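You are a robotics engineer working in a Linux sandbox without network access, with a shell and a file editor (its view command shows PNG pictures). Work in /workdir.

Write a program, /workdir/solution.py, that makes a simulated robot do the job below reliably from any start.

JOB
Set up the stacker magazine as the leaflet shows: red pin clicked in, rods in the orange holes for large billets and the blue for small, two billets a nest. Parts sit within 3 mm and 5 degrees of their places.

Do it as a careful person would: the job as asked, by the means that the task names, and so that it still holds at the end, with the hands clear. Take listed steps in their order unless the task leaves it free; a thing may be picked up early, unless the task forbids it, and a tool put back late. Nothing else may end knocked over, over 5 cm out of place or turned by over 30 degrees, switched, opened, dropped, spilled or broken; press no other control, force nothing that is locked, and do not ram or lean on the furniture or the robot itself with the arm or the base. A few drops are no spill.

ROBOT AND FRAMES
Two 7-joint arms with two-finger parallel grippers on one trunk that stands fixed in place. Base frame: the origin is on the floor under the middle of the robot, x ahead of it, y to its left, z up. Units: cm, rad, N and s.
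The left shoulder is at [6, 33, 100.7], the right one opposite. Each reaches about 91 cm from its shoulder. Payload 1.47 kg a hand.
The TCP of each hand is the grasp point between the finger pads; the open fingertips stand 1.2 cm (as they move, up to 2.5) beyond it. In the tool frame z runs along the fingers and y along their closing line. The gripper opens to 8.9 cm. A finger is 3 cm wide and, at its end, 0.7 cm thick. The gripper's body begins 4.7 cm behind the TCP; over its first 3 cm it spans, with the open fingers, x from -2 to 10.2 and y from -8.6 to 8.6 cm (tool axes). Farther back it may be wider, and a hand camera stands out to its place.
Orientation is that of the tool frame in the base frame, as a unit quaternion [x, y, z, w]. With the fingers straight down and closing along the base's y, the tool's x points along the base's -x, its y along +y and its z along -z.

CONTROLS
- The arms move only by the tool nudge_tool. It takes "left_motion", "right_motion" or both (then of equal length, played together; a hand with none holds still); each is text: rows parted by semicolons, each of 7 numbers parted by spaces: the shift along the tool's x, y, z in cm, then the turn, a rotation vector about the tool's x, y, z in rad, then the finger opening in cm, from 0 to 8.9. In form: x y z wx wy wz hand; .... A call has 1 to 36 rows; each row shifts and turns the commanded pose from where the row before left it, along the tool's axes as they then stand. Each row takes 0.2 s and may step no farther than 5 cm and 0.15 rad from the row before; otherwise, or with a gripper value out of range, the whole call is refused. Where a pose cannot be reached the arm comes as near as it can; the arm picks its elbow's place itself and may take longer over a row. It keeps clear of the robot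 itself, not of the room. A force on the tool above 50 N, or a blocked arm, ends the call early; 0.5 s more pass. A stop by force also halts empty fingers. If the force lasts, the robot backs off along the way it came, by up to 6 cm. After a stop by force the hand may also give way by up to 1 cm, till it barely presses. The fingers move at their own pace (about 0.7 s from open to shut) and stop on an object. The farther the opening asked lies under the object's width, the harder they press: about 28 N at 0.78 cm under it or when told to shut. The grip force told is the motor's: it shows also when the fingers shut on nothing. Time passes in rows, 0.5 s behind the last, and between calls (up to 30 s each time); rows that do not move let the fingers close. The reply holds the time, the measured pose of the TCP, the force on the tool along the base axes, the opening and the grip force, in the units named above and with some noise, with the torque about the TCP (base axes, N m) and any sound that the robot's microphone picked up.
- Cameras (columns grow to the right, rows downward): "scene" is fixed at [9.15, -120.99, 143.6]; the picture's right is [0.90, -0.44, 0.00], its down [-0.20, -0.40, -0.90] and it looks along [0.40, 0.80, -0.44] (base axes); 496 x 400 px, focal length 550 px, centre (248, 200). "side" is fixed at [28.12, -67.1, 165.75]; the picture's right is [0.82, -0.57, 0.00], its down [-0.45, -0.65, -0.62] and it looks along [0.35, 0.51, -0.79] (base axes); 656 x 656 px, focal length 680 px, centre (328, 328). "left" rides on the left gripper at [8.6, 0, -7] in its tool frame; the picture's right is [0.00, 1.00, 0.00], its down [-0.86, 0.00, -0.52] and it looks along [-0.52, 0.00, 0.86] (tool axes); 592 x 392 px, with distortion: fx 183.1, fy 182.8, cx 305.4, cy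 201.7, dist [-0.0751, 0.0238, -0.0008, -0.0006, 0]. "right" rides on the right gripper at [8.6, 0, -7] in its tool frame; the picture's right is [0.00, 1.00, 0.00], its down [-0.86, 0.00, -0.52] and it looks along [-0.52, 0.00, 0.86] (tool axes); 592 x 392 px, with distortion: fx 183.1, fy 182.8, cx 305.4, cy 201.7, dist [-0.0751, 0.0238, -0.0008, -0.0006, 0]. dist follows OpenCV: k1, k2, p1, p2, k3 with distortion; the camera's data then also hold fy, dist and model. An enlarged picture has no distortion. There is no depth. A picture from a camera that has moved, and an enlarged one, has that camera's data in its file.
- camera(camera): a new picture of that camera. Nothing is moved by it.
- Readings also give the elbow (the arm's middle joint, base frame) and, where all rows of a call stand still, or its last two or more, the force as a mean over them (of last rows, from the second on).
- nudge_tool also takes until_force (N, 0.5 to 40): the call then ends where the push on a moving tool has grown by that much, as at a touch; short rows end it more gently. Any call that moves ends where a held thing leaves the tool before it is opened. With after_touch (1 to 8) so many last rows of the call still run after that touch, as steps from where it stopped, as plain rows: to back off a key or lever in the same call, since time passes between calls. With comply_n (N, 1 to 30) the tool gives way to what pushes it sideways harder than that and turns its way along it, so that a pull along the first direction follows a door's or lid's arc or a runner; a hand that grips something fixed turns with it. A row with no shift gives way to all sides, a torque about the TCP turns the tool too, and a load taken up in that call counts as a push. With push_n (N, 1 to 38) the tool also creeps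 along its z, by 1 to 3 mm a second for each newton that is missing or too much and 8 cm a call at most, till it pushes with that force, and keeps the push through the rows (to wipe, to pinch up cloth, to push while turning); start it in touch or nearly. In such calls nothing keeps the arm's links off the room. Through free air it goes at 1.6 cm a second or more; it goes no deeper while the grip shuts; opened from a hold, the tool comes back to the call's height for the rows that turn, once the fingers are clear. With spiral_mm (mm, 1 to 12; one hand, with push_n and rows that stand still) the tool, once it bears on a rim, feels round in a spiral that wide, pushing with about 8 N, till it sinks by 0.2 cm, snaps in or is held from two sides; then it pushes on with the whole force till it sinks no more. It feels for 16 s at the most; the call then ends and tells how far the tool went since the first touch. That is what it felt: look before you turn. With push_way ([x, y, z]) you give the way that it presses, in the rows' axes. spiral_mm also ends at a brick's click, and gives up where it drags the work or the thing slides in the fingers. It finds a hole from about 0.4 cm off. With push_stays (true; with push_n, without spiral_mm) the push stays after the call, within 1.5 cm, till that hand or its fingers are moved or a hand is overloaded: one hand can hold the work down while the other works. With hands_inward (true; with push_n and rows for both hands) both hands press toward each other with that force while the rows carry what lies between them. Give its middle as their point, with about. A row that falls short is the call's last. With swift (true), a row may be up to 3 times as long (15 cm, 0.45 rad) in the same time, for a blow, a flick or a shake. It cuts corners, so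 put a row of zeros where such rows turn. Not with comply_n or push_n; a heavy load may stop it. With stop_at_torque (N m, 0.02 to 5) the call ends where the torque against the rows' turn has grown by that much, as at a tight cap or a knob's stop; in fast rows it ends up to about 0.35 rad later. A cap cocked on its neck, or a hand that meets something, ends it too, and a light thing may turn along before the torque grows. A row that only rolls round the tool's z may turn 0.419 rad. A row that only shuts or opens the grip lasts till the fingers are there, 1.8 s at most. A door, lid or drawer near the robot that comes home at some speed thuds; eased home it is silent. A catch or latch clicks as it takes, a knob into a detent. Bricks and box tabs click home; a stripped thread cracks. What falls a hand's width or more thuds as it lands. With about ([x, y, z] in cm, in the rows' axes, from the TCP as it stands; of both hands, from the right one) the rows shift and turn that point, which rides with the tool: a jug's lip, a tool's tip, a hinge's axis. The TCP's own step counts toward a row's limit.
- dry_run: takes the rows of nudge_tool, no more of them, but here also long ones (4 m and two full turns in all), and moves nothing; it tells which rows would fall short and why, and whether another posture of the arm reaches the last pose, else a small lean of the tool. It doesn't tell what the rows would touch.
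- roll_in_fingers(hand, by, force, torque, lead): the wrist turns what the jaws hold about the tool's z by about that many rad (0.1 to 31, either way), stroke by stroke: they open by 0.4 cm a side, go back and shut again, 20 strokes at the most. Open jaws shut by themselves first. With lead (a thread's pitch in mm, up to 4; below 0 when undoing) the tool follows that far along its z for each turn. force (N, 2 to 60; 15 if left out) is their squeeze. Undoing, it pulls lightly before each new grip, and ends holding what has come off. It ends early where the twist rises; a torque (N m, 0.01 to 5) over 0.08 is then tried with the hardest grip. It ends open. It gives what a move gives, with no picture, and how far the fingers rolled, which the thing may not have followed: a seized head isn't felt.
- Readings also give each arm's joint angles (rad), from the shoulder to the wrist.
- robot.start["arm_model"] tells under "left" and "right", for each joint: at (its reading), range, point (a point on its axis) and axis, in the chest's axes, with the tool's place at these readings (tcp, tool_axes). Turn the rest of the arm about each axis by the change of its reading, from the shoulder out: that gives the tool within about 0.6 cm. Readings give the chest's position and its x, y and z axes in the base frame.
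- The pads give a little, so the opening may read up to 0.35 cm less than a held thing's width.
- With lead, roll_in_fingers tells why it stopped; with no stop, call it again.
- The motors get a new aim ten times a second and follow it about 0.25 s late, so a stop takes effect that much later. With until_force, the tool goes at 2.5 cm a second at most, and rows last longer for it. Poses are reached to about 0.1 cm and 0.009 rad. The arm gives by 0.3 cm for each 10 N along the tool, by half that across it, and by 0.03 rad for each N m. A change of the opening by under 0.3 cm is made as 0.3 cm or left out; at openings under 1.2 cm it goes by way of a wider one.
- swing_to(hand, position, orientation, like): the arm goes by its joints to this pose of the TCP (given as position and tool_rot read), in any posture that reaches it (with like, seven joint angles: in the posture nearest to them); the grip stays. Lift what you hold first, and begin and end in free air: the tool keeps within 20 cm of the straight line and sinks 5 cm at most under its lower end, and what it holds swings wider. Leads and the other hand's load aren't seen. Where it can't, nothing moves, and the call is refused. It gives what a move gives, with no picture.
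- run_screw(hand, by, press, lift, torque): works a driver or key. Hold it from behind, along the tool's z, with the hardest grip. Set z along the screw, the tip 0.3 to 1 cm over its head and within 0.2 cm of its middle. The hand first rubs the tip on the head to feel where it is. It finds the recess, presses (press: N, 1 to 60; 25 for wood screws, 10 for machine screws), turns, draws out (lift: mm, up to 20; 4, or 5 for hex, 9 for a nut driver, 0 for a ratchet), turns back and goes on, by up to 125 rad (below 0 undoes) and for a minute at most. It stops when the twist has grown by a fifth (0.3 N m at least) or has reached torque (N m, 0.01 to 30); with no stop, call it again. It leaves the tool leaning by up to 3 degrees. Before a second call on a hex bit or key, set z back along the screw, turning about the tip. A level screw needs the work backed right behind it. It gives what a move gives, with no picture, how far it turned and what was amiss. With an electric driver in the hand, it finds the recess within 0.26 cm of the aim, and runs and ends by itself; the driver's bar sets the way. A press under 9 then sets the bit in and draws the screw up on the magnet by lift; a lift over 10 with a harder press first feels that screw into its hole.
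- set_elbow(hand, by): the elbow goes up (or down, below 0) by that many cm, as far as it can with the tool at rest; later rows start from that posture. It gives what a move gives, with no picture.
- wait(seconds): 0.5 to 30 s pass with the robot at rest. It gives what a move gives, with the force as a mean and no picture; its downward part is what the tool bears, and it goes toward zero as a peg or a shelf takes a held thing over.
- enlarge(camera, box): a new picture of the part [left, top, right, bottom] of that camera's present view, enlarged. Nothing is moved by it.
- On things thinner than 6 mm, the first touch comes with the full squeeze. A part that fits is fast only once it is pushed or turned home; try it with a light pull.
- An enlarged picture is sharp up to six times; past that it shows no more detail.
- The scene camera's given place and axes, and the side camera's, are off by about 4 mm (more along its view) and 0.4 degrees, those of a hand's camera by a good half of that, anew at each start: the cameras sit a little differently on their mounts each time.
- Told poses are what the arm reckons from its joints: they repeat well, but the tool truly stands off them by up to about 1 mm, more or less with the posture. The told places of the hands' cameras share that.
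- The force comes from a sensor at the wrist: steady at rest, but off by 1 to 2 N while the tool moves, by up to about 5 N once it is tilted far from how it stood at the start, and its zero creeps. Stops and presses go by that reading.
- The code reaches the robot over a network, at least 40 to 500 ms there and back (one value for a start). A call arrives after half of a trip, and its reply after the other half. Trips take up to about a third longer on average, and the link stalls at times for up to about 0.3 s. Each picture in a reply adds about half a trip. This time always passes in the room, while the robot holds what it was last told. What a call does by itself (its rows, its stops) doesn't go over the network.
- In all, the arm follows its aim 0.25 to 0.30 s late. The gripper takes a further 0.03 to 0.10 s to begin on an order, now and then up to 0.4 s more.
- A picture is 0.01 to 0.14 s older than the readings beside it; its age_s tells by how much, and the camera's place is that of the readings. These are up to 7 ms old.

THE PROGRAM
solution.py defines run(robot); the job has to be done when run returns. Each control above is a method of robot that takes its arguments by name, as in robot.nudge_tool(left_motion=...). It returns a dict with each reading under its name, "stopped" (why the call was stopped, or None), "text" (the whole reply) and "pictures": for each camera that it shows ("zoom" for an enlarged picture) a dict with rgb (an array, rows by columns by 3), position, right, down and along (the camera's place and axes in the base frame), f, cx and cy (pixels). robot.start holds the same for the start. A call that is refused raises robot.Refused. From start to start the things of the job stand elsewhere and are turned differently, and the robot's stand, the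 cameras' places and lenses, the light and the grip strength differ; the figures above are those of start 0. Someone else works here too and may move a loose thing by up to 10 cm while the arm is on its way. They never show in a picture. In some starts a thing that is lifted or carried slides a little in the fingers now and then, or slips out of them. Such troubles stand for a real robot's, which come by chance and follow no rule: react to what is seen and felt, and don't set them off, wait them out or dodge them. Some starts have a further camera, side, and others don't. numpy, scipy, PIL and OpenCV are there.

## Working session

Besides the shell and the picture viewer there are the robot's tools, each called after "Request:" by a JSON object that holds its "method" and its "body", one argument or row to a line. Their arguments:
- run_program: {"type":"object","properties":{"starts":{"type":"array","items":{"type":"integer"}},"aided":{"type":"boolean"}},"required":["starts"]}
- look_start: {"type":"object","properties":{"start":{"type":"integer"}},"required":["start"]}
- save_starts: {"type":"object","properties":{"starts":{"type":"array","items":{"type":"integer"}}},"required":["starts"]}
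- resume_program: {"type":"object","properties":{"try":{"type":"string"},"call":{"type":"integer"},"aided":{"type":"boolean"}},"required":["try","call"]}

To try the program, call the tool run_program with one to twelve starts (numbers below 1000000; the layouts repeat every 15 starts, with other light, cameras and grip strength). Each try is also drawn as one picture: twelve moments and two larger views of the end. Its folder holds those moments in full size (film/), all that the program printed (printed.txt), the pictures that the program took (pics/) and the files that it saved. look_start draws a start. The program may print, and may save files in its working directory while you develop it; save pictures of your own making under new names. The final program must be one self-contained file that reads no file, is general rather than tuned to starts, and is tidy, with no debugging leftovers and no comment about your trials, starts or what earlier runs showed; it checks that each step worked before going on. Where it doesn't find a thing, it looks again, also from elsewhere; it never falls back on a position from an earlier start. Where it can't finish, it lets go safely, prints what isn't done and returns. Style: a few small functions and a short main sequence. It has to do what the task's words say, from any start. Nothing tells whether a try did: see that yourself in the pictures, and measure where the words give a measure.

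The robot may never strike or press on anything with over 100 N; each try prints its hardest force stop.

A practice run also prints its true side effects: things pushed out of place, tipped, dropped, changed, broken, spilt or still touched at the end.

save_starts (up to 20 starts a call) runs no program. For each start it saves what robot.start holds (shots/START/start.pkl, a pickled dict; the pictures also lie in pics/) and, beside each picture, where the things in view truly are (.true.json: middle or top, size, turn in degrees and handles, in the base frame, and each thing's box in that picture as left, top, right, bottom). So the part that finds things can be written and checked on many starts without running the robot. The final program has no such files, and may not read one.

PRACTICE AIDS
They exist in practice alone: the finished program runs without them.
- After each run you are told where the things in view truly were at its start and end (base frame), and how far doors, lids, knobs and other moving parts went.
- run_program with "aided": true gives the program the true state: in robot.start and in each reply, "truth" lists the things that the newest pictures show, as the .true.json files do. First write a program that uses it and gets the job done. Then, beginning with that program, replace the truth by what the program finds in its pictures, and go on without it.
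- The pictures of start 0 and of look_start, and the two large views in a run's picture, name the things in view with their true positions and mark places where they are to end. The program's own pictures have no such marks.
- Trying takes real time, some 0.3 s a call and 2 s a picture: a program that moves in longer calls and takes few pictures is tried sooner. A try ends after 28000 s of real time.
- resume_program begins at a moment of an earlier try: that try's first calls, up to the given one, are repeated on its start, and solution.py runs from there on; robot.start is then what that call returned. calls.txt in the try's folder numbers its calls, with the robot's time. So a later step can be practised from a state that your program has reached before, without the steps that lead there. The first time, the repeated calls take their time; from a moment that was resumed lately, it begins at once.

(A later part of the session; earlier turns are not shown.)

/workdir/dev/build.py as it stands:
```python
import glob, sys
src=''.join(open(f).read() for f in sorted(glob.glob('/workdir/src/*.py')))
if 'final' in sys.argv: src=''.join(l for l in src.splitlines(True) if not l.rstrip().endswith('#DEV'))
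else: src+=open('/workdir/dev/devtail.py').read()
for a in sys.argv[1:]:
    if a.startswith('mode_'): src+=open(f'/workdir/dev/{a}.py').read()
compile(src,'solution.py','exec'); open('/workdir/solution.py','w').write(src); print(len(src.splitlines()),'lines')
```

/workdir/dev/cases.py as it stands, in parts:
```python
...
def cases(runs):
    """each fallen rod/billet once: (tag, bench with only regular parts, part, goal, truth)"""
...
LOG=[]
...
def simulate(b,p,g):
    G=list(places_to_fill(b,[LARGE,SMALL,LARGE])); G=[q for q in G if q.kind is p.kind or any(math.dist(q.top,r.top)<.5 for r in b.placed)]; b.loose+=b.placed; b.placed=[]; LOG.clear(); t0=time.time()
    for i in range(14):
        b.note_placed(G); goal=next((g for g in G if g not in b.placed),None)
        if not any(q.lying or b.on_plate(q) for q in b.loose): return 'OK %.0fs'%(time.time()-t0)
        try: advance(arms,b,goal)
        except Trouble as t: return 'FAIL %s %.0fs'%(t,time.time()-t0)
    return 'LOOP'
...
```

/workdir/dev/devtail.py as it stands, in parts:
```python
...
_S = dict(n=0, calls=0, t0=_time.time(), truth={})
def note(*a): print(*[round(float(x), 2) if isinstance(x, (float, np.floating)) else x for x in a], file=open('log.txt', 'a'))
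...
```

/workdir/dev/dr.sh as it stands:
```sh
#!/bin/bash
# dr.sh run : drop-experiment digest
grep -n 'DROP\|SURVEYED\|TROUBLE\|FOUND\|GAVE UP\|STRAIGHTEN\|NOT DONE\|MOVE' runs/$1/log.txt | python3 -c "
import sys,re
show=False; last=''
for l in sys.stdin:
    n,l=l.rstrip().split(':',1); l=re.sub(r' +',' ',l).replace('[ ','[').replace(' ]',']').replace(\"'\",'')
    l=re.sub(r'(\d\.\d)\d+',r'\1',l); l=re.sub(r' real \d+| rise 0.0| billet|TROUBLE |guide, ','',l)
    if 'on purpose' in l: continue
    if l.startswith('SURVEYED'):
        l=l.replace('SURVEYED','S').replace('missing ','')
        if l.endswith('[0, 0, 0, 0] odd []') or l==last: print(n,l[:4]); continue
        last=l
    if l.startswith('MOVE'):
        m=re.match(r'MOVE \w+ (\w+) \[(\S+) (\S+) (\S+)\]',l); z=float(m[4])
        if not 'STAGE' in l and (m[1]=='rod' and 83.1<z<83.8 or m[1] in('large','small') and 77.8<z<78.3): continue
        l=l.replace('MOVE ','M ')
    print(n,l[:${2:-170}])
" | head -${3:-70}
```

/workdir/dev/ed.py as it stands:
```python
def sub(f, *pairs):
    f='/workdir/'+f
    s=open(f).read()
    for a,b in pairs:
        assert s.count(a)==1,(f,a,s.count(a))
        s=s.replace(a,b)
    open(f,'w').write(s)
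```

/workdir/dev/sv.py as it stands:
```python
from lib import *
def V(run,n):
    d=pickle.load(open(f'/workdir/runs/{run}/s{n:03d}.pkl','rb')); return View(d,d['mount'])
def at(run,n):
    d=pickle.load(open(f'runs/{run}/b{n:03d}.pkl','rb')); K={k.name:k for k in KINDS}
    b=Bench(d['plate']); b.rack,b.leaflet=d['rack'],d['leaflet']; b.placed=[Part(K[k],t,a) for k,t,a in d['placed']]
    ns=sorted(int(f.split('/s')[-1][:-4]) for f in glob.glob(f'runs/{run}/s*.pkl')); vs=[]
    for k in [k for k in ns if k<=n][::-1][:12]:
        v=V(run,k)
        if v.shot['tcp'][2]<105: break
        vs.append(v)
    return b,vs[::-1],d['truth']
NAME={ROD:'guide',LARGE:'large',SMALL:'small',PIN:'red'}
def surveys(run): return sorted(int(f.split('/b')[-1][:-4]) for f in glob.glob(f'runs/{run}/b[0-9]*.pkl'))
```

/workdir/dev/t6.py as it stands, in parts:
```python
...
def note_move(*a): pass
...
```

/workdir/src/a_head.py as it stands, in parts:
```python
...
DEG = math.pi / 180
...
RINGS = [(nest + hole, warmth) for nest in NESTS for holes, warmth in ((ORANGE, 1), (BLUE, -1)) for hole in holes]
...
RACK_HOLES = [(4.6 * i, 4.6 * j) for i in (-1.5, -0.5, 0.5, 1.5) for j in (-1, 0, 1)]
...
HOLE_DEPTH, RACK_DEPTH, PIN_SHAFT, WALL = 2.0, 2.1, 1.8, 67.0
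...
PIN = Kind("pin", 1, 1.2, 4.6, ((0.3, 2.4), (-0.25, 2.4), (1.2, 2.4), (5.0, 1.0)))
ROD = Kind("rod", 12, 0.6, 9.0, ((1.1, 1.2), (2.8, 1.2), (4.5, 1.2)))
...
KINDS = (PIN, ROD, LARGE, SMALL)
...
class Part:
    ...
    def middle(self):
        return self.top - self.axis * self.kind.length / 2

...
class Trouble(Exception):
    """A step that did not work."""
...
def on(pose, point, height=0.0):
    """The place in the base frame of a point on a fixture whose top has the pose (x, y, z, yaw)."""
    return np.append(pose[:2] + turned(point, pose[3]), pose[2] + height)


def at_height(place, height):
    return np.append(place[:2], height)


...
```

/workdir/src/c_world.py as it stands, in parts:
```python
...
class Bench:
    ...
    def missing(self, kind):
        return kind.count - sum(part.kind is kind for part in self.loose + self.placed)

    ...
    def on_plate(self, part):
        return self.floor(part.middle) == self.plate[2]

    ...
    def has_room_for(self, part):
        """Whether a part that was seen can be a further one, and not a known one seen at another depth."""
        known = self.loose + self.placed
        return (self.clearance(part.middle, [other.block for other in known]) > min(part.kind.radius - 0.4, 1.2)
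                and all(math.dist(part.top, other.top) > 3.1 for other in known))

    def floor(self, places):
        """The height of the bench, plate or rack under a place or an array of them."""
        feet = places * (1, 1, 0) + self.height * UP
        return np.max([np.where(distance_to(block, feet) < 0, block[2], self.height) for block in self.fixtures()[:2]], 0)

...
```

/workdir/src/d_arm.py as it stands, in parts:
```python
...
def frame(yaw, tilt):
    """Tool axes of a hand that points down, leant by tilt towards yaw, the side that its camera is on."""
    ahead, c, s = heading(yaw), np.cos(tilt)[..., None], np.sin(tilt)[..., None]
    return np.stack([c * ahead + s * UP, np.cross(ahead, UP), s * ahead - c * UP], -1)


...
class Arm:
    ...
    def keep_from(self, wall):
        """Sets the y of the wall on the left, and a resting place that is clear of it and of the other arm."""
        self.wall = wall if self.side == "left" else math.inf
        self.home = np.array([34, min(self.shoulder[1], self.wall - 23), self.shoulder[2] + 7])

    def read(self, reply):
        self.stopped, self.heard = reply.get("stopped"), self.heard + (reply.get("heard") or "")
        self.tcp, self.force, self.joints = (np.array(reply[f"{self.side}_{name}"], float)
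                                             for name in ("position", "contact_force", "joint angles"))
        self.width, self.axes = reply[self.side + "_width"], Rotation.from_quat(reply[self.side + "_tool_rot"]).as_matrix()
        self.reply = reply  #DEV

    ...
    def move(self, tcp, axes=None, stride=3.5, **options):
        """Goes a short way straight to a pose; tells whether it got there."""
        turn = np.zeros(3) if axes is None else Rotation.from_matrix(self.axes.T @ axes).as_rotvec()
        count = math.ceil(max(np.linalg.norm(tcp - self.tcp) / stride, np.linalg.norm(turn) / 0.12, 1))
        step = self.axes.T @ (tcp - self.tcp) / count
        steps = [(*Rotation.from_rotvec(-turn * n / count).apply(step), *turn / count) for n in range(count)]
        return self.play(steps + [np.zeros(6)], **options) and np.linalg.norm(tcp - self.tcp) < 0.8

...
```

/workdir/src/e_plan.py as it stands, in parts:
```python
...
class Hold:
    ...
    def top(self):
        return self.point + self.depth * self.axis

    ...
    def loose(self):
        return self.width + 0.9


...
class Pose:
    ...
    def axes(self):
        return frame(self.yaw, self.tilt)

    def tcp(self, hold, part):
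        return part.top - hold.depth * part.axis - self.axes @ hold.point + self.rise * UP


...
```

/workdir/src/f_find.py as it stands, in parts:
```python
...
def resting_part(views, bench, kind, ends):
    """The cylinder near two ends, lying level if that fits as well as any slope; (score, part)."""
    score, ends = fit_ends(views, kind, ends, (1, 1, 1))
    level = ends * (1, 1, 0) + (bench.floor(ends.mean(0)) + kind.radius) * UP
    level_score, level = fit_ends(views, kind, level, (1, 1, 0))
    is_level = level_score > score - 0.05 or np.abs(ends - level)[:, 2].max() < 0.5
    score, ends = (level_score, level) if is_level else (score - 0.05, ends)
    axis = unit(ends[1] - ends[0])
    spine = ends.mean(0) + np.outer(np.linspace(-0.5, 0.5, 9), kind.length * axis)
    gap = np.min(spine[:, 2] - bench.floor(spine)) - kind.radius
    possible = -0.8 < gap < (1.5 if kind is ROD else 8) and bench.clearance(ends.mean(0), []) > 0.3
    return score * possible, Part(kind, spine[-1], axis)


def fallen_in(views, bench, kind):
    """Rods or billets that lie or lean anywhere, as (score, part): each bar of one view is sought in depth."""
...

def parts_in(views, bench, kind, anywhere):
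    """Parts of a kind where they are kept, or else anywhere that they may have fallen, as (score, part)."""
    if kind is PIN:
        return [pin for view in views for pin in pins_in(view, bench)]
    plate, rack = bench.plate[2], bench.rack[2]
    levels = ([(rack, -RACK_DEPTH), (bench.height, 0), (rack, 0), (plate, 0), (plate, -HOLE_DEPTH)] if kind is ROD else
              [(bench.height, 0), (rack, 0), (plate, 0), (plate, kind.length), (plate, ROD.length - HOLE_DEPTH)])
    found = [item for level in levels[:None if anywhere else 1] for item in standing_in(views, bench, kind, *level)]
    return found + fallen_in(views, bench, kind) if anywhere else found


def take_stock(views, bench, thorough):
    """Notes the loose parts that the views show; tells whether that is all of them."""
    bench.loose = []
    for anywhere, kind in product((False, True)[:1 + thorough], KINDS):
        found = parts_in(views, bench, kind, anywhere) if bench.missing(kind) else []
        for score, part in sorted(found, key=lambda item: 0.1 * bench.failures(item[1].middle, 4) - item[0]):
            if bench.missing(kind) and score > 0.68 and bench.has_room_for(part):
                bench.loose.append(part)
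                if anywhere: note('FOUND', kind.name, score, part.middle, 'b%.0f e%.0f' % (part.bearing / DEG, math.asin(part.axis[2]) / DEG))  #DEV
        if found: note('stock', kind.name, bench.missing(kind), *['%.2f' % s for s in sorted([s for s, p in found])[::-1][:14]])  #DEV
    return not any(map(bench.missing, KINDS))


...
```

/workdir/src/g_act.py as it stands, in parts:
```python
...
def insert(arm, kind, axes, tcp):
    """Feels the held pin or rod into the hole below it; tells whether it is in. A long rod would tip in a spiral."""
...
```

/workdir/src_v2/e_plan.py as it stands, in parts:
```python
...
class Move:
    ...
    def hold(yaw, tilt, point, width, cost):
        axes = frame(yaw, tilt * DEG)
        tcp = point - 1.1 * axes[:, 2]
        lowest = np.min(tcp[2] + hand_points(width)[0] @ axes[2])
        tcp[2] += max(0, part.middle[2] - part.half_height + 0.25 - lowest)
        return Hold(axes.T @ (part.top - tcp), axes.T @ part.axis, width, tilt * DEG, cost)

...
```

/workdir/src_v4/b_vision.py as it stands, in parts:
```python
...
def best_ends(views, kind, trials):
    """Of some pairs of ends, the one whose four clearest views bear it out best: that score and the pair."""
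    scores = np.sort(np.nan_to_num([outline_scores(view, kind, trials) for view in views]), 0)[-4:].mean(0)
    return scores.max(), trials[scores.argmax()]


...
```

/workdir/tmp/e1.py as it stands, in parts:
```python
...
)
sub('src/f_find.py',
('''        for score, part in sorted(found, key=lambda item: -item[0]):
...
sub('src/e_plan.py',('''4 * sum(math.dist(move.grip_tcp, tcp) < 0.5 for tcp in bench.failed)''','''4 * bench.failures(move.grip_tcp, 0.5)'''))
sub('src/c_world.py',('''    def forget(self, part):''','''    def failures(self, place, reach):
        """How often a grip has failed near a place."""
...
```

View /workdir/tmp/o.png

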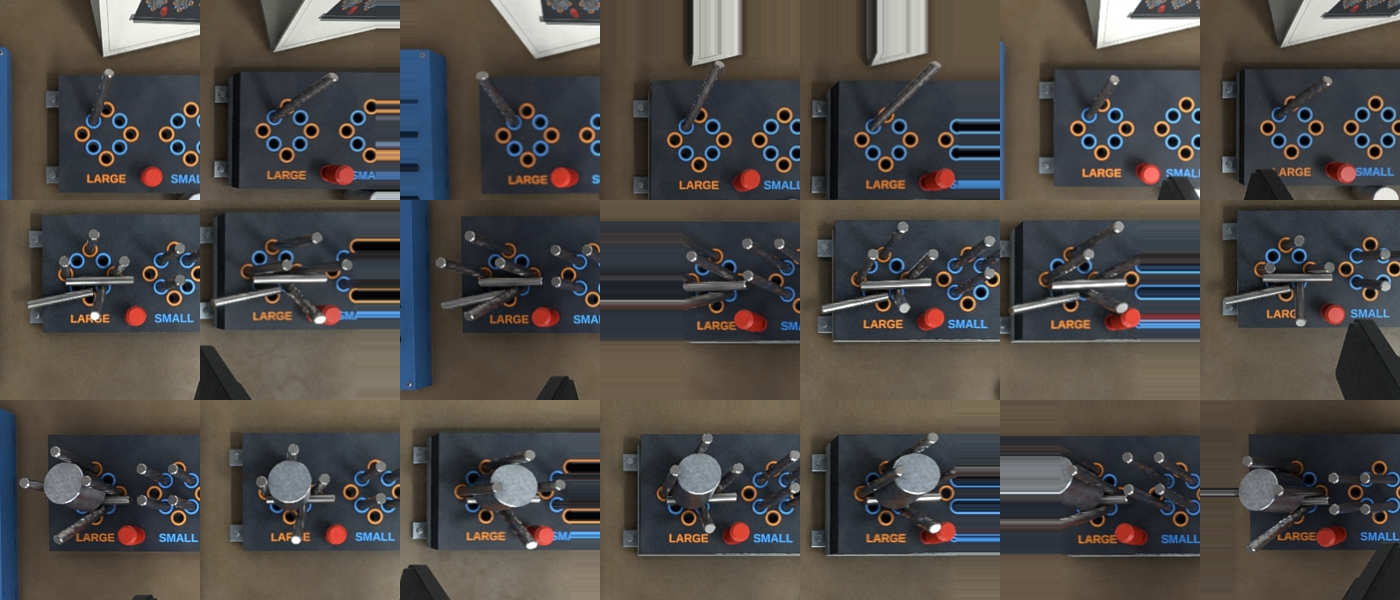

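```bash
cd /workdir && python - <<'E'
import sys; sys.path.insert(0,'dev')
from ed import sub
sub('src/f_find.py',
('''    gap = np.min(spine[:, 2] - bench.floor(spine)) - kind.radius
    possible = -0.8 < gap <''','''    gap = np.min(spine[:, 2] - bench.floor(spine)) - kind.radius * math.hypot(*axis[:2])
    possible = -1 < gap <'''),
('''def parts_in(''','''def cocked_in(views, bench):
    """Rods that are wedged askew in the mouth of a hole, as (score, part)."""
    tops = [-ROD.length * frame(yaw, tilt)[:, 2] for yaw, tilt in product(np.arange(36) * 10 * DEG, np.radians([16, 24, 31]))]
    for mouth in [on(bench.plate, point, -0.4) for point, _ in RINGS] + [on(bench.rack, hole, -0.4) for hole in RACK_HOLES]:
        score, ends = best_ends(views, ROD, np.array([(mouth, mouth + top) for top in tops]))
        if score > 0.55:
            yield resting_part(views, bench, ROD, ends)


def parts_in('''),
('''    return found + fallen_in(views, bench, kind) if anywhere else found
''','''    if anywhere:
        found += [*fallen_in(views, bench, kind), *(cocked_in(views, bench) if kind is ROD else ())]
    return found
'''))
E
cat > dev/t29.py <<'E'
from sv import *
exec(open('dev/cases.py').read().split("if __name__")[0])
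for run,n,c in (('64',290,(75.6,4,80.8)),('61',698,(68.3,2,80.7)),('66',342,(0,0,0)),('63',980,(0,0,0)),('62',1169,(0,0,0))):
    b,vs,T=at('024_start'+run,n); c=np.array(c); b.placed=[p for p in b.placed if p.top[2]>70]
    take_stock(vs,b,False); t0=time.time()
    F=sorted(cocked_in(vs,b),key=lambda x:-x[0])
    print(run,'%.0fs'%(time.time()-t0),len(F),[('%.2f'%s,p.middle.round(1).tolist(),'b%.0f e%.0f'%(p.bearing/DEG,math.asin(p.axis[2])/DEG)) for s,p in F if b.has_room_for(p)][:5])
    for s,p in F[:1]:
        if math.dist(p.middle,c)<1:
            for a in arms: a.keep_from(b.plate[1]+WALL)
            b.loose.append(p); print(simulate(b,p,None),LOG)
E
python dev/t29.py
```

```text
64 1s 4 [('0.82', [75.6, 4.0, 80.8], 'b-20 e62'), ('0.65', [75.0, 4.7, 80.9], 'b96 e66'), ('0.52', [71.3, -12.9, 81.1], 'b-120 e74'), ('0.00', [74.2, 5.3, 80.3], 'b-19 e58')]
OK 6s ['r(4,12)>r t55 y-20 d2.8 o2.7 c2.4>t-7 c3.9 S(-14,-8)', 'r(-14,-8)>r t-15 y45 d2.8 o2.7 c2.7>t75 c3.1(3,12)']
61 5s 15 [('0.87', [71.0, 1.0, 77.9], 'b-80 e0'), ('0.70', [70.5, -5.0, 81.2], 'b83 e66'), ('0.70', [71.9, 5.1, 77.9], 'b148 e0'), ('0.69', [71.4, -4.1, 81.3], 'b119 e73'), ('0.57', [71.4, -12.9, 81.2], 'b-120 e74')]
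66 1s 4 []
63 5s 16 [('0.64', [70.5, -5.0, 81.1], 'b79 e66')]
62 4s 14 [('0.67', [73.7, 0.0, 81.1], 'b92 e65')]
```

```bash
cd /workdir && python - <<'E'
import sys; sys.path.insert(0,'dev')
from ed import sub
sub('src/c_world.py',('and all(math.dist(part.top, other.top) > 3.1 for other in known))','and (part.lying or all(math.dist(part.top, other.top) > 3.1 for other in known)))'))
E
python dev/t29.py | sed -n 3,4p | cut -c1-400
cat > dev/mode_drop.py <<'E'

# ---- experiment: let parts fall on purpose, to exercise the recovery
_put = put
_D = dict(rng=None, seen=[])
def _release(arm, hold, to, share, kind):
    n = max(2, math.ceil(np.linalg.norm(to - arm.tcp) / 4)); step = arm.axes.T @ (to - arm.tcp) / n; k = min(int(share * n), n - 1)
    rows = "; ".join(" ".join(f"{v:.5f}" for v in (*step, 0, 0, 0, arm.opening if i < k else hold.width + 0.5)) for i in range(n))
    a = arm.tcp; arm.opening = hold.width + 0.5
    arm.read(arm.robot.nudge_tool(**{arm.side + "_motion": rows})); note_move(arm, {})
    note('DROP', kind.name, 'at', a + (to - a) * (k + .5) / n)
    raise Trouble('dropped on purpose')
def put(bench, move, hold):
    if _D['rng'] is None: _D['rng'] = np.random.default_rng(int(abs(move.arm.mount[0]) * 1e6))
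    key = tuple(move.place.top.round())
    if bench.on_plate(move.place) and not move.place.lying and not move.part.lying and key not in _D['seen']:
        _D['seen'].append(key)
        if _D['rng'].random() < {PIN: 0.2, ROD: 0.4}.get(move.part.kind, 0.4):
            _release(move.arm, hold, at_height(move.putting.tcp(hold, move.place), move.arm.tcp[2]), _D['rng'].random(), move.part.kind)
    _put(bench, move, hold)
E
cat >> dev/devtail.py <<'E'
_survey = survey
def survey(arms, bench):
    views = _survey(arms, bench)
    T = {tuple(np.round(t['centre'])): t for v in views for t in _TR.get(id(v.shot), [])}
    odd = [(t['name'][:5], t['centre'], 'b%.0f' % (t['yaw'] + 90), t['tilt']) for t in T.values() if 3 < t.get('tilt', 0) < 177]
    note('SURVEYED', len(views), 'missing', [bench.missing(k) for k in KINDS], 'odd', odd)
    _pickle.dump(dict(plate=bench.plate, rack=bench.rack, leaflet=bench.leaflet, loose=[(p.kind.name, p.top, p.axis) for p in bench.loose], placed=[(p.kind.name, p.top, p.axis) for p in bench.placed], truth=list(T.values())), open('b%03d.pkl' % _S['calls'], 'wb'))
    return views
_TR = {}
_note_shot = note_shot
def note_shot(arm, shot):
    _TR[id(shot)] = _S.get('last') or []; _note_shot(arm, shot)
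E
sed -i 's/\\|STRAIGHTEN/\\|DIG\\|REFUSED\\|touch_down\\|STRAIGHTEN/' dev/dr.sh
time python dev/t6.py 15 18 20 23 | tail -8 | cut -c1-250
```

```text
61 4s 15 [('0.87', [71.0, 1.0, 77.9], 'b-80 e0'), ('0.82', [69.5, 4.5, 80.7], 'b71 e64'), ('0.81', [70.8, 5.7, 81.0], 'b61 e74'), ('0.79', [70.5, 1.5, 80.7], 'b128 e56'), ('0.76', [70.3, 4.9, 80.8], 'b-143 e61')]
66 1s 4 [('0.73', [72.0, 5.9, 81.4], 'b87 e73'), ('0.70', [72.0, 2.3, 80.9], 'b91 e49'), ('0.67', [75.1, 8.9, 81.7], 'b103 e78'), ('0.66', [72.0, 8.4, 80.4], 'b-86 e53')]
15 rack 24 14s worst 3 p:l t30 y51 c1.6>t30 y0 c1.7 STAGE w2.4 [60. -8.] 0 | p:r t-15 y-0 c2.7>t75 y30 c2.5 | lrllllllllllrlrrrrrr
18 rack 24 11s worst 1 p:l t-15 y-105 c4.0>t75 y-30 c2.5 | lllllllllllrlrrrrrr
20 rack 29 14s worst 3 p:l t30 y-33 c2.1>t30 y-0 c1.5 STAGE w1.0 [60. -3.] 0 | p:r t-15 y-0 c3.0>t75 y30 c2.5 | lrllllllllllllrrrrrr
23 rack 14 14s worst 3 p:r t0 y180 c6.3>t0 y24 c4.1 r0.2 STAGE w4.8 [ 69. -22.] 90 | p:r t-15 y90 c6.5>t75 y15 c2.5 | rrllllrrlrrrrrlrrrrr
real	0m52.891s
user	0m53.050s
sys	0m0.040s
```

```bash
cd /workdir && python - <<'E'
import sys; sys.path.insert(0,'dev')
from ed import sub
sub('src/c_world.py',('and (part.lying or all(math.dist(part.top, other.top) > 3.1 for other in known)))','and all(math.dist(part.top, other.top) > 3.1 for other in known))'))
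E
python dev/build.py mode_drop; python -m pyflakes solution.py 2>&1 | head
```

```text
1430 lines
python3.13: No module named pyflakes
```

Request:
{"method": "run_program", "body": {
  "starts": [67,68,69,70,71,72],
  "aided": true
}}

```text
start 67: the program ran to its end; ended at 1064 s after 670 calls; force stops 0; side effects: none; picture: runs/025_start67/film.png
truly, at the start (base frame, cm): guide rod middle [63.1, 48.6, 78.9], turned -90.0 degrees; guide rod middle [63.1, 44.0, 78.9], turned -90.0 degrees; guide rod middle [63.1, 39.4, 78.9], turned -90.0 degrees; guide rod middle [67.7, 48.6, 78.9], turned -90.0 degrees; guide rod middle [67.7, 44.0, 78.9], turned -90.0 degrees; guide rod middle [67.7, 39.4, 78.9], turned -90.0 degrees; guide rod middle [72.3, 48.6, 78.9], turned -90.0 degrees; guide rod middle [72.3, 44.0, 78.9], turned -90.0 degrees; guide rod middle [72.3, 39.4, 78.9], turned -90.0 degrees; guide rod middle [76.9, 48.6, 78.9], turned -90.0 degrees; guide rod middle [76.9, 44.0, 78.9], turned -90.0 degrees; guide rod middle [76.9, 39.4, 78.9], turned -90.0 degrees; large billet middle [79.2, -39.2, 76.0], turned 87.0 degrees; small billet middle [63.2, -22.8, 76.0], turned 29.0 degrees; large billet middle [68.0, -14.0, 76.0], turned -47.0 degrees; large billet middle [54.9, 12.4, 76.0], turned -15.0 degrees
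truly, at the end (base frame, cm): guide rod middle [70.2, 13.2, 79.7], turned -83.0 degrees; guide rod middle [72.0, 3.3, 79.7], turned -104.0 degrees; guide rod middle [68.7, 0.0, 79.7], turned -124.0 degrees; guide rod middle [72.0, 19.6, 79.7], turned -97.0 degrees; guide rod middle [75.3, -0.1, 79.7], turned -105.0 degrees; guide rod middle [72.0, -3.3, 79.7], turned 79.0 degrees; guide rod middle [73.8, 13.2, 79.7], turned 95.0 degrees; guide rod middle [73.8, 9.7, 79.7], turned 146.0 degrees; guide rod middle [70.2, 9.7, 79.7], turned -93.0 degrees; guide rod middle [75.3, 23.0, 79.7], turned -79.0 degrees; guide rod middle [72.0, 26.3, 79.7], turned -87.0 degrees; guide rod middle [68.7, 22.9, 79.7], turned -105.0 degrees; large billet middle [72.0, -0.1, 83.2], turned 140.0 degrees; small billet middle [72.0, 11.5, 79.2], turned 78.0 degrees; large billet middle [72.1, 23.1, 79.2], turned -55.0 degrees; large billet middle [72.0, 23.1, 83.2], turned -56.0 degrees

start 68: the program ran to its end; ended at 1725 s after 887 calls; force stops 0; side effects: none; picture: runs/025_start68/film.png
truly, at the start (base frame, cm): guide rod middle [63.1, 18.6, 78.9], turned -90.0 degrees; guide rod middle [63.1, 14.0, 78.9], turned -90.0 degrees; guide rod middle [63.1, 9.4, 78.9], turned -90.0 degrees; guide rod middle [67.7, 18.6, 78.9], turned -90.0 degrees; guide rod middle [67.7, 14.0, 78.9], turned -90.0 degrees; guide rod middle [67.7, 9.4, 78.9], turned -90.0 degrees; guide rod middle [72.3, 18.6, 78.9], turned -90.0 degrees; guide rod middle [72.3, 14.0, 78.9], turned -90.0 degrees; guide rod middle [72.3, 9.4, 78.9], turned -90.0 degrees; guide rod middle [76.9, 18.6, 78.9], turned -90.0 degrees; guide rod middle [76.9, 14.0, 78.9], turned -90.0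 degrees; guide rod middle [76.9, 9.4, 78.9], turned -90.0 degrees; large billet middle [75.1, -53.4, 76.0], turned 14.0 degrees; small billet middle [65.8, -61.5, 76.0], turned -157.0 degrees; large billet middle [91.2, -44.9, 76.0], turned -176.0 degrees; large billet middle [61.2, -49.5, 76.0], turned 27.0 degrees
truly, at the end (base frame, cm): guide rod middle [68.7, -7.1, 79.7], turned -170.0 degrees; guide rod middle [75.3, -30.0, 79.7], turned -120.0 degrees; guide rod middle [70.2, -20.3, 79.7], turned -105.0 degrees; guide rod middle [72.0, -26.7, 79.7], turned -120.0 degrees; guide rod middle [73.2, -17.9, 77.8], turned -132.0 degrees; guide rod middle [73.8, -20.3, 79.7], turned -105.0 degrees; guide rod middle [72.0, -10.4, 79.7], turned -101.0 degrees; guide rod middle [70.2, -16.7, 79.7], turned -105.0 degrees; guide rod middle [73.8, -16.7, 79.7], turned -98.0 degrees; guide rod middle [75.3, -7.1, 79.7], turned 57.0 degrees; guide rod middle [72.0, -3.7, 79.7], turned 145.0 degrees; guide rod middle [72.0, -33.4, 79.7], turned -6.0 degrees; large billet middle [75.1, -53.4, 76.0], turned 14.0 degrees; small billet middle [65.8, -61.5, 76.0], turned -157.0 degrees; large billet middle [91.2, -44.9, 76.0], turned -176.0 degrees; large billet middle [61.2, -49.5, 76.0], turned 27.0 degrees
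Not done: no rod is in reach

start 69: the program ran to its end; ended at 2824 s after 1141 calls; force stops 0; side effects: none; picture: runs/025_start69/film.png
truly, at the start (base frame, cm): guide rod middle [63.1, 28.6, 78.9], turned -90.0 degrees; guide rod middle [63.1, 24.0, 78.9], turned -90.0 degrees; guide rod middle [63.1, 19.4, 78.9], turned -90.0 degrees; guide rod middle [67.7, 28.6, 78.9], turned -90.0 degrees; guide rod middle [67.7, 24.0, 78.9], turned -90.0 degrees; guide rod middle [67.7, 19.4, 78.9], turned -90.0 degrees; guide rod middle [72.3, 28.6, 78.9], turned -90.0 degrees; guide rod middle [72.3, 24.0, 78.9], turned -90.0 degrees; guide rod middle [72.3, 19.4, 78.9], turned -90.0 degrees; guide rod middle [76.9, 28.6, 78.9], turned -90.0 degrees; guide rod middle [76.9, 24.0, 78.9], turned -90.0 degrees; guide rod middle [76.9, 19.4, 78.9], turned -90.0 degrees; large billet middle [75.9, -41.3, 76.0], turned 119.0 degrees; small billet middle [77.7, -59.9, 76.0], turned 115.0 degrees; large billet middle [55.6, -35.3, 76.0], turned 175.0 degrees; large billet middle [85.3, -40.3, 76.0], turned 75.0 degrees
truly, at the end (base frame, cm): guide rod middle [73.8, -10.3, 79.7], turned -79.0 degrees; guide rod middle [75.3, -20.0, 79.7], turned -94.0 degrees; guide rod middle [72.0, -16.7, 79.7], turned -113.0 degrees; guide rod middle [73.8, -6.8, 79.7], turned -113.0 degrees; guide rod middle [72.0, -0.3, 79.7], turned 25.0 degrees; guide rod middle [72.0, -23.3, 79.7], turned -120.0 degrees; guide rod middle [72.0, 6.3, 79.7], turned 18.0 degrees; guide rod middle [68.7, 3.0, 79.7], turned -101.0 degrees; guide rod middle [70.2, -6.7, 79.7], turned -78.0 degrees; guide rod middle [77.2, 14.3, 74.6], turned 85.0 degrees; guide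 rod middle [75.3, 3.0, 79.7], turned -97.0 degrees; guide rod middle [70.2, -10.3, 79.7], turned -82.0 degrees; large billet middle [75.9, -41.3, 76.0], turned 119.0 degrees; small billet middle [77.7, -59.9, 76.0], turned 115.0 degrees; large billet middle [55.6, -35.3, 76.0], turned 175.0 degrees; large billet middle [85.3, -40.3, 76.0], turned 75.0 degrees
Not done: no rod is in reach

start 70: the program ran to its end; ended at 1867 s after 984 calls; force stops 0; side effects: mg blank5 on the floor; picture: runs/025_start70/film.png
truly, at the start (base frame, cm): guide rod middle [63.1, 28.6, 78.9], turned -90.0 degrees; guide rod middle [63.1, 24.0, 78.9], turned -90.0 degrees; guide rod middle [63.1, 19.4, 78.9], turned -90.0 degrees; guide rod middle [67.7, 28.6, 78.9], turned -90.0 degrees; guide rod middle [67.7, 24.0, 78.9], turned -90.0 degrees; guide rod middle [67.7, 19.4, 78.9], turned -90.0 degrees; guide rod middle [72.3, 28.6, 78.9], turned -90.0 degrees; guide rod middle [72.3, 24.0, 78.9], turned -90.0 degrees; guide rod middle [72.3, 19.4, 78.9], turned -90.0 degrees; guide rod middle [76.9, 28.6, 78.9], turned -90.0 degrees; guide rod middle [76.9, 24.0, 78.9], turned -90.0 degrees; guide rod middle [76.9, 19.4, 78.9], turned -90.0 degrees; large billet middle [56.6, -20.0, 76.0], turned -178.0 degrees; small billet middle [76.1, -52.7, 76.0], turned 62.0 degrees; large billet middle [83.9, -41.2, 76.0], turned 2.0 degrees; large billet middle [61.9, -56.4, 76.0], turned 105.0 degrees
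truly, at the end (base frame, cm): guide rod middle [73.8, -10.4, 79.7], turned 144.0 degrees; guide rod middle [72.0, -16.7, 79.7], turned -64.0 degrees; guide rod middle [75.3, -20.1, 79.7], turned -112.0 degrees; guide rod middle [73.8, -6.7, 79.7], turned -113.0 degrees; guide rod middle [72.0, -23.4, 79.7], turned -113.0 degrees; guide rod middle [68.7, -20.0, 79.7], turned 101.0 degrees; guide rod middle [72.0, -0.4, 79.7], turned 80.0 degrees; guide rod middle [70.2, -6.8, 79.7], turned -83.0 degrees; guide rod middle [70.2, -10.3, 79.7], turned -78.0 degrees; guide rod middle [75.3, 3.0, 79.7], turned -97.0 degrees; guide rod middle [72.0, 6.3, 79.7], turned -105.0 degrees; guide rod middle [68.7, 3.0, 79.7], turned -124.0 degrees; large billet middle [72.0, -20.2, 79.2], turned -144.0 degrees; small billet middle [72.1, -8.8, 83.2], turned 75.0 degrees; large billet middle [71.9, 2.7, 83.2], turned 57.0 degrees; large billet middle [71.9, 3.0, 79.2], turned 168.0 degrees
Not done: no large billet is in reach

start 71: the program ran to its end; ended at 1499 s after 824 calls; force stops 0; side effects: mg blank4 on the floor; picture: runs/025_start71/film.png
truly, at the start (base frame, cm): guide rod middle [63.1, 28.6, 78.9], turned -90.0 degrees; guide rod middle [63.1, 24.0, 78.9], turned -90.0 degrees; guide rod middle [63.1, 19.4, 78.9], turned -90.0 degrees; guide rod middle [67.7, 28.6, 78.9], turned -90.0 degrees; guide rod middle [67.7, 24.0, 78.9], turned -90.0 degrees; guide rod middle [67.7, 19.4, 78.9], turned -90.0 degrees; guide rod middle [72.3, 28.6, 78.9], turned -90.0 degrees; guide rod middle [72.3, 24.0, 78.9], turned -90.0 degrees; guide rod middle [72.3, 19.4, 78.9], turned -90.0 degrees; guide rod middle [76.9, 28.6, 78.9], turned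 -90.0 degrees; guide rod middle [76.9, 24.0, 78.9], turned -90.0 degrees; guide rod middle [76.9, 19.4, 78.9], turned -90.0 degrees; large billet middle [72.1, -35.2, 76.0], turned 87.0 degrees; small billet middle [58.6, -44.5, 76.0], turned 9.0 degrees; large billet middle [61.2, -52.8, 76.0], turned 70.0 degrees; large billet middle [84.6, -54.4, 76.0], turned -79.0 degrees
truly, at the end (base frame, cm): guide rod middle [73.8, -10.3, 79.7], turned -82.0 degrees; guide rod middle [72.0, -16.7, 79.7], turned -123.0 degrees; guide rod middle [75.3, -20.0, 79.7], turned -50.0 degrees; guide rod middle [73.8, -6.7, 79.7], turned -113.0 degrees; guide rod middle [70.2, -10.3, 79.7], turned -72.0 degrees; guide rod middle [72.0, -23.4, 79.7], turned -120.0 degrees; guide rod middle [72.0, -0.4, 79.7], turned -105.0 degrees; guide rod middle [68.6, -20.0, 79.7], turned 144.0 degrees; guide rod middle [70.2, -6.8, 79.7], turned 34.0 degrees; guide rod middle [75.3, 2.9, 79.7], turned -105.0 degrees; guide rod middle [72.0, 6.3, 79.7], turned -160.0 degrees; guide rod middle [68.6, 3.0, 79.7], turned -104.0 degrees; large billet middle [71.8, 2.9, 83.2], turned 62.0 degrees; small billet middle [72.0, -8.4, 79.2], turned -11.0 degrees; large billet middle [71.8, 2.9, 79.2], turned 140.0 degrees; large billet middle [84.6, -54.4, 76.0], turned -79.0 degrees
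Not done: no small billet is in reach

start 72: the program ran to its end; ended at 1269 s after 651 calls; force stops 0; side effects: none; picture: runs/025_start72/film.png
truly, at the start (base frame, cm): guide rod middle [63.1, 38.6, 78.9], turned -90.0 degrees; guide rod middle [63.1, 34.0, 78.9], turned -90.0 degrees; guide rod middle [63.1, 29.4, 78.9], turned -90.0 degrees; guide rod middle [67.7, 38.6, 78.9], turned -90.0 degrees; guide rod middle [67.7, 34.0, 78.9], turned -90.0 degrees; guide rod middle [67.7, 29.4, 78.9], turned -90.0 degrees; guide rod middle [72.3, 38.6, 78.9], turned -90.0 degrees; guide rod middle [72.3, 34.0, 78.9], turned -90.0 degrees; guide rod middle [72.3, 29.4, 78.9], turned -90.0 degrees; guide rod middle [76.9, 38.6, 78.9], turned -90.0 degrees; guide rod middle [76.9, 34.0, 78.9], turned -90.0 degrees; guide rod middle [76.9, 29.4, 78.9], turned -90.0 degrees; large billet middle [74.4, -36.6, 76.0], turned -109.0 degrees; small billet middle [88.6, -27.0, 76.0], turned -49.0 degrees; large billet middle [86.2, -3.5, 76.0], turned 138.0 degrees; large billet middle [49.5, -30.3, 76.0], turned 94.0 degrees
truly, at the end (base frame, cm): guide rod middle [68.7, 13.0, 79.7], turned -97.0 degrees; guide rod middle [75.3, -10.0, 79.7], turned -113.0 degrees; guide rod middle [72.0, -6.7, 79.7], turned -120.0 degrees; guide rod middle [72.0, 9.7, 79.7], turned -105.0 degrees; guide rod middle [70.2, 3.2, 79.7], turned -32.0 degrees; guide rod middle [70.2, -0.3, 79.7], turned -83.0 degrees; guide rod middle [75.3, 13.0, 79.7], turned -98.0 degrees; guide rod middle [71.6, 20.1, 74.8], turned 89.0 degrees; guide rod middle [73.8, -0.3, 79.7], turned 177.0 degrees; guide rod middle [73.6, 26.2, 74.6], turned 90.0 degrees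; guide rod middle [72.0, 16.3, 79.7], turned -102.0 degrees; guide rod middle [73.8, 3.3, 79.7], turned 86.0 degrees; large billet middle [74.4, -36.6, 76.0], turned -109.0 degrees; small billet middle [88.6, -27.0, 76.0], turned -49.0 degrees; large billet middle [86.2, -3.5, 76.0], turned 138.0 degrees; large billet middle [49.5, -30.3, 76.0], turned 94.0 degrees
Not done: no rod is in reach
```

```bash
cd /workdir; for s in 67 68 69; do echo == $s; bash dev/dr.sh 025_start$s 150 48; done
```

```text
== 67
65 S 8 
73 M left pin [62.5 14.6 75.2] y0 t0 w 4.7 -> [66.9 4.0 78.4] y-39 t0 rise 0.2 cost 18.0 STAGE
90 M left pin [67. 3.7 78.4] y-129 t-25 w 2.4 -> [66.2 17.1 80.0] y-15 t65 cost 10.0
163 DROP rod at [71.8 46.7 94.8]
205 FOUND rod 0.9 [75.5 40.7 77.1] b98 e0
207 S 12 [0, 0, 0, 0] odd [([75.4, 40.8, 77.2], b-83, 90)]
282 M left rod [76.1 36.3 77.1] y86 t30 w 1.2 -> [60.7 10.5 74.6] y-135 t30 cost 11.9 STAGE
286  touch_down stopped in row 6 (left hand): the force on the tool changed by as much as was asked; the commanded pose now lies on the rows line, as far 
300 M left rod [54.3 4.1 74.6] y-123 t-15 w 1.2 -> [73.8 13.2 84.2] y-7 t75 cost 7.9
304  touch_down stopped in row 6 (left hand): the force on the tool changed by as much as was asked; the commanded pose now lies on the rows line, as far 
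356 a rod was lost in lifting
397 FOUND rod 0.9 [73.2 47.6 77.1] b-102 e0
399 S 12 [0, 0, 0, 0] odd [([73.1, 47.6, 77.2], b258, 90)]
403 M left rod [74.2 52.0 77.1] y102 t-15 w 1.2 -> [73.8 9.6 84.2] y8 t75 cost 14.9
407  touch_down stopped in row 7 (left hand): the force on the tool changed by as much as was asked; the commanded pose now lies on the rows line, as far 
560 DROP rod at [71.0 2.6 94.8]
602 FOUND rod 0.9 [72.8 2.3 77.8] b-124 e0
604 S 12 [0, 0, 0, 0] odd [([73.0, 2.4, 77.8], b55, 90)]
606 M right rod [70.3 -1.4 77.8] y-124 t-25 w 1.2 -> [72.1 -3.4 84.2] y23 t65 cost 10.9
610  touch_down stopped in row 6 (right hand): the force on the tool changed by as much as was asked; the commanded pose now lies on the rows line, as far
714 DROP large at [58.6 9.5 91.0]
732 S 4 
== 68
47 S 4 
57 M right pin [54.0 10.0 75.2] y180 t0 w 4.8 -> [68.5 -21.9 78.4] y18 t0 rise 0.2 cost 21.8 STAGE
75 M right pin [69.8 -22.1 78.4] y87 t-15 w 2.4 -> [66.2 -12.7 80.] y22 t75 cost 9.4
126 DROP rod at [75.4 2.2 94.7]
168 FOUND rod 0.9 [75.6 -2.8 77.8] b-97 e0
170 S 12 [0, 0, 0, 0] odd [([75.7, -2.8, 77.8], b83, 90)]
173 M right rod [75.0 -7.3 77.8] y-97 t-25 w 1.2 -> [75.4 -7.0 84.2] y22 t65 cost 11.6
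177  touch_down stopped in row 5 (right hand): the force on the tool changed by as much as was asked; the commanded pose now lies on the rows line, as far
208 DROP rod at [74.0 5.3 94.8]
250 FOUND rod 0.8 [71.7 3.6 74.6] b-149 e0
252 S 12 [0, 0, 0, 0] odd [([72.0, 3.9, 74.6], b32, 90)]
257 M left rod [67.9 1.3 74.6] y-149 t-15 w 1.2 -> [72.1 -3.7 84.2] y-23 t75 cost 11.6
261  touch_down stopped in row 6 (left hand): the force on the tool changed by as much as was asked; the commanded pose now lies on the rows line, as far 
316 DROP rod at [73.9 4.5 94.8]
357 FOUND rod 0.8 [72.0 4.0 74.6] b-153 e0
359 S 12 [0, 0, 0, 0] odd [([72.1, 4.2, 74.6], b28, 90)]
364 M left rod [68.0 2.0 74.6] y-141 t-15 w 1.2 -> [68.7 -7.0 84.2] y-30 t75 cost 11.4
368  touch_down stopped in row 6 (left hand): the force on the tool changed by as much as was asked; the commanded pose now lies on the rows line, as far 
386 a rod does not sit in its place
428 FOUND rod 0.9 [70.0 -7.7 77.8] b151 e0
430 S 12 [0, 0, 0, 0] odd [([70.1, -7.7, 77.8], b151, 90)]
433 M right rod [66.0 -5.5 77.8] y151 t-25 w 1.2 -> [68.7 -7.0 84.2] y22 t65 cost 10.1
437  touch_down stopped in row 5 (right hand): the force on the tool changed by as much as was asked; the commanded pose now lies on the rows line, as far
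549 DROP rod at [69.3 -14.6 94.8]
593 FOUND rod 0.8 [73.6 -17.6 77.8] b138 e0
595 S 12 [0, 0, 0, 0] odd [([73.2, -17.8, 77.8], b-42, 90)]
596 DIG [73.6 -17.6 77.8] [array([72.0, -10.3, 84.2]), array([70.2, -16.7, 84.2])]
600 M left rod [71.9 -10.4 84.2] y-30 t30 w 1.2 -> [76.8 18.4 83.4] y-8 t30 cost -4.1
623 a rod is not where it was
666 FOUND rod 0.7 [92.1 -78.9 74.6] b179 e0
668 S 12
758 DROP rod at [68.1 -9.8 94.7]
802 FOUND rod 0.8 [71.2 -11.6 77.8] b114 e0
803 FOUND rod 0.7 [94.0 -78.9 74.6] b179 e0
805 S 12 [0, 0, 0, 0] odd [([71.3, -11.7, 77.8], b-65, 90), ([73.2, -17.9, 77.8], b-42, 90)]
806 DIG [71.2 -11.6 77.8] [array([68.7, -7.0, 84.2]), array([72.0, -10.3, 84.2])]
810 M left rod [68.6 -7.1 84.2] y-30 t30 w 1.2 -> [76.8 18.4 83.4] y-8 t30 cost -4.1
833 a rod is not where it was
876 FOUND rod 0.9 [71.2 -11.8 77.8] b114 e0
877 FOUND rod 0.7 [94.0 -78.9 74.6] b177 e0
879 S 12
882 M left rod [69.3 -7.7 77.8] y-42 t55 w 1.2 -> [57.5 -5.9 74.6] y-90 t55 cost 11.0 STAGE
886  touch_down stopped in row 5 (left hand): the force on the tool changed by as much as was asked; the commanded pose now lies on the rows line, as far 
902 M right rod [57.5 -5.9 74.6] y90 t-15 w 1.2 -> [68.7 -7.0 84.2] y22 t75 cost 5.5
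906  touch_down stopped in row 6 (right hand): the force on the tool changed by as much as was asked; the commanded pose now lies on the rows line, as far
975 no rod is in reach
1016 FOUND rod 0.7 [93.6 -78.8 74.6] b178 e0
1018 S 12 [0, 0, 0, 0] odd [([73.2, -17.9, 77.8], b-42, 90)]
== 69
63 S 8 
70 M left pin [71.5 34.2 75.2] y-42 t5 w 1.0 -> [55.8 -10.0 75.2] y-135 t5 cost 7.8 STAGE
88 M left pin [55.6 -10.1 75.2] y-135 t-15 w 2.4 -> [66.2 -2.7 80.0] y-30 t75 cost 6.5
134 DROP rod at [75.4 12.3 94.8]
175 FOUND rod 0.9 [77.2 14.5 74.6] b174 e0
177 S 12 [0, 0, 0, 0] odd [([77.2, 14.3, 74.6], b175, 90)]
214 DROP rod at [71.5 12.1 94.8]
255 FOUND rod 0.9 [73.3 7.9 77.8] b99 e0
256 FOUND rod 0.9 [77.2 14.5 74.6] b174 e0
258 S 12 [0, 0, 0, 0] odd [([73.3, 7.9, 77.8], b98, 90), ([77.2, 14.3, 74.6], b175, 90)]
261 M left rod [72.6 12.3 77.8] y-81 t30 w 1.2 -> [57.4 -3.9 74.6] y-90 t30 cost 4.2 STAGE
265  touch_down None [0.0 -0.0 -0.7] -0.0
280 M right rod [57.4 -3.9 74.6] y90 t-15 w 1.2 -> [72.0 6.3 84.2] y30 t75 cost 5.7
284  touch_down stopped in row 6 (right hand): the force on the tool changed by as much as was asked; the commanded pose now lies on the rows line, as far
333 M left rod [81.7 14.0 74.6] y6 t30 w 1.2 -> [60.6 -11.6 74.6] y-45 t30 cost 7.3 STAGE
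337 the fingers missed a rod
379 FOUND rod 0.9 [77.2 14.5 74.6] b174 e0
381 S 12 [0, 0, 0, 0] odd [([77.2, 14.3, 74.6], b175, 90)]
385 M left rod [81.7 14.0 74.6] y6 t20 w 1.2 -> [60.6 -11.6 74.6] y-45 t20 cost 12.0 STAGE
389 the fingers missed a rod
430 FOUND rod 0.9 [77.2 14.5 74.6] b174 e0
432 S 12
436 M left rod [81.7 14.0 74.6] y6 t30 w 1.2 -> [60.6 -11.6 74.6] y-45 t30 cost 15.6 STAGE
440 the fingers missed a rod
481 FOUND rod 0.7 [88.3 -68.7 74.6] b-178 e0
483 S 12
486 M right rod [83.8 -68.8 74.6] y-10 t55 w 1.2 -> [54.3 -5.2 74.6] y-45 t55 cost 8.8 STAGE
490  touch_down stopped in row 6 (right hand): the force on the tool changed by as much as was asked; the commanded pose now lies on the rows line, as far
494 the fingers missed a rod
537 FOUND rod 0.7 [89.4 -68.7 74.6] b180 e0
539 S 12
552 DROP rod at [71.5 22.4 94.8]
593 FOUND rod 0.6 [93.9 -68.6 74.6] b180 e0
595 S 12
703 DROP rod at [68.9 -0.7 94.9]
744 FOUND rod 0.9 [71.5 -5.6 77.8] b120 e0
745 FOUND rod 0.7 [94.5 -68.6 74.6] b179 e0
747 S 12 [0, 0, 0, 0] odd [([71.4, -5.5, 77.8], b-61, 90), ([77.2, 14.3, 74.6], b175, 90)]
748 DIG [71.5 -5.6 77.8] [array([72.0, -0.3, 84.2]), array([70.2 , -6.6, 84.2])]
754 M left rod [72.0 -0.2 84.2] y-30 t30 w 1.2 -> [76.8 28.6 83.4] y-0 t30 cost -4.7
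775 a rod is not where it was
816 FOUND rod 0.9 [71.5 -5.6 77.8] b119 e0
817 FOUND rod 0.6 [94.6 -68.6 74.6] b180 e0
819 S 12
820 DIG [71.5 -5.6 77.8] [array([70.2 , -6.6, 84.2])]
827 a rod is not where it was
867 FOUND rod 0.9 [71.4 -5.4 77.8] b119 e0
868 FOUND rod 0.7 [93.1 -68.5 74.6] b180 e0
```

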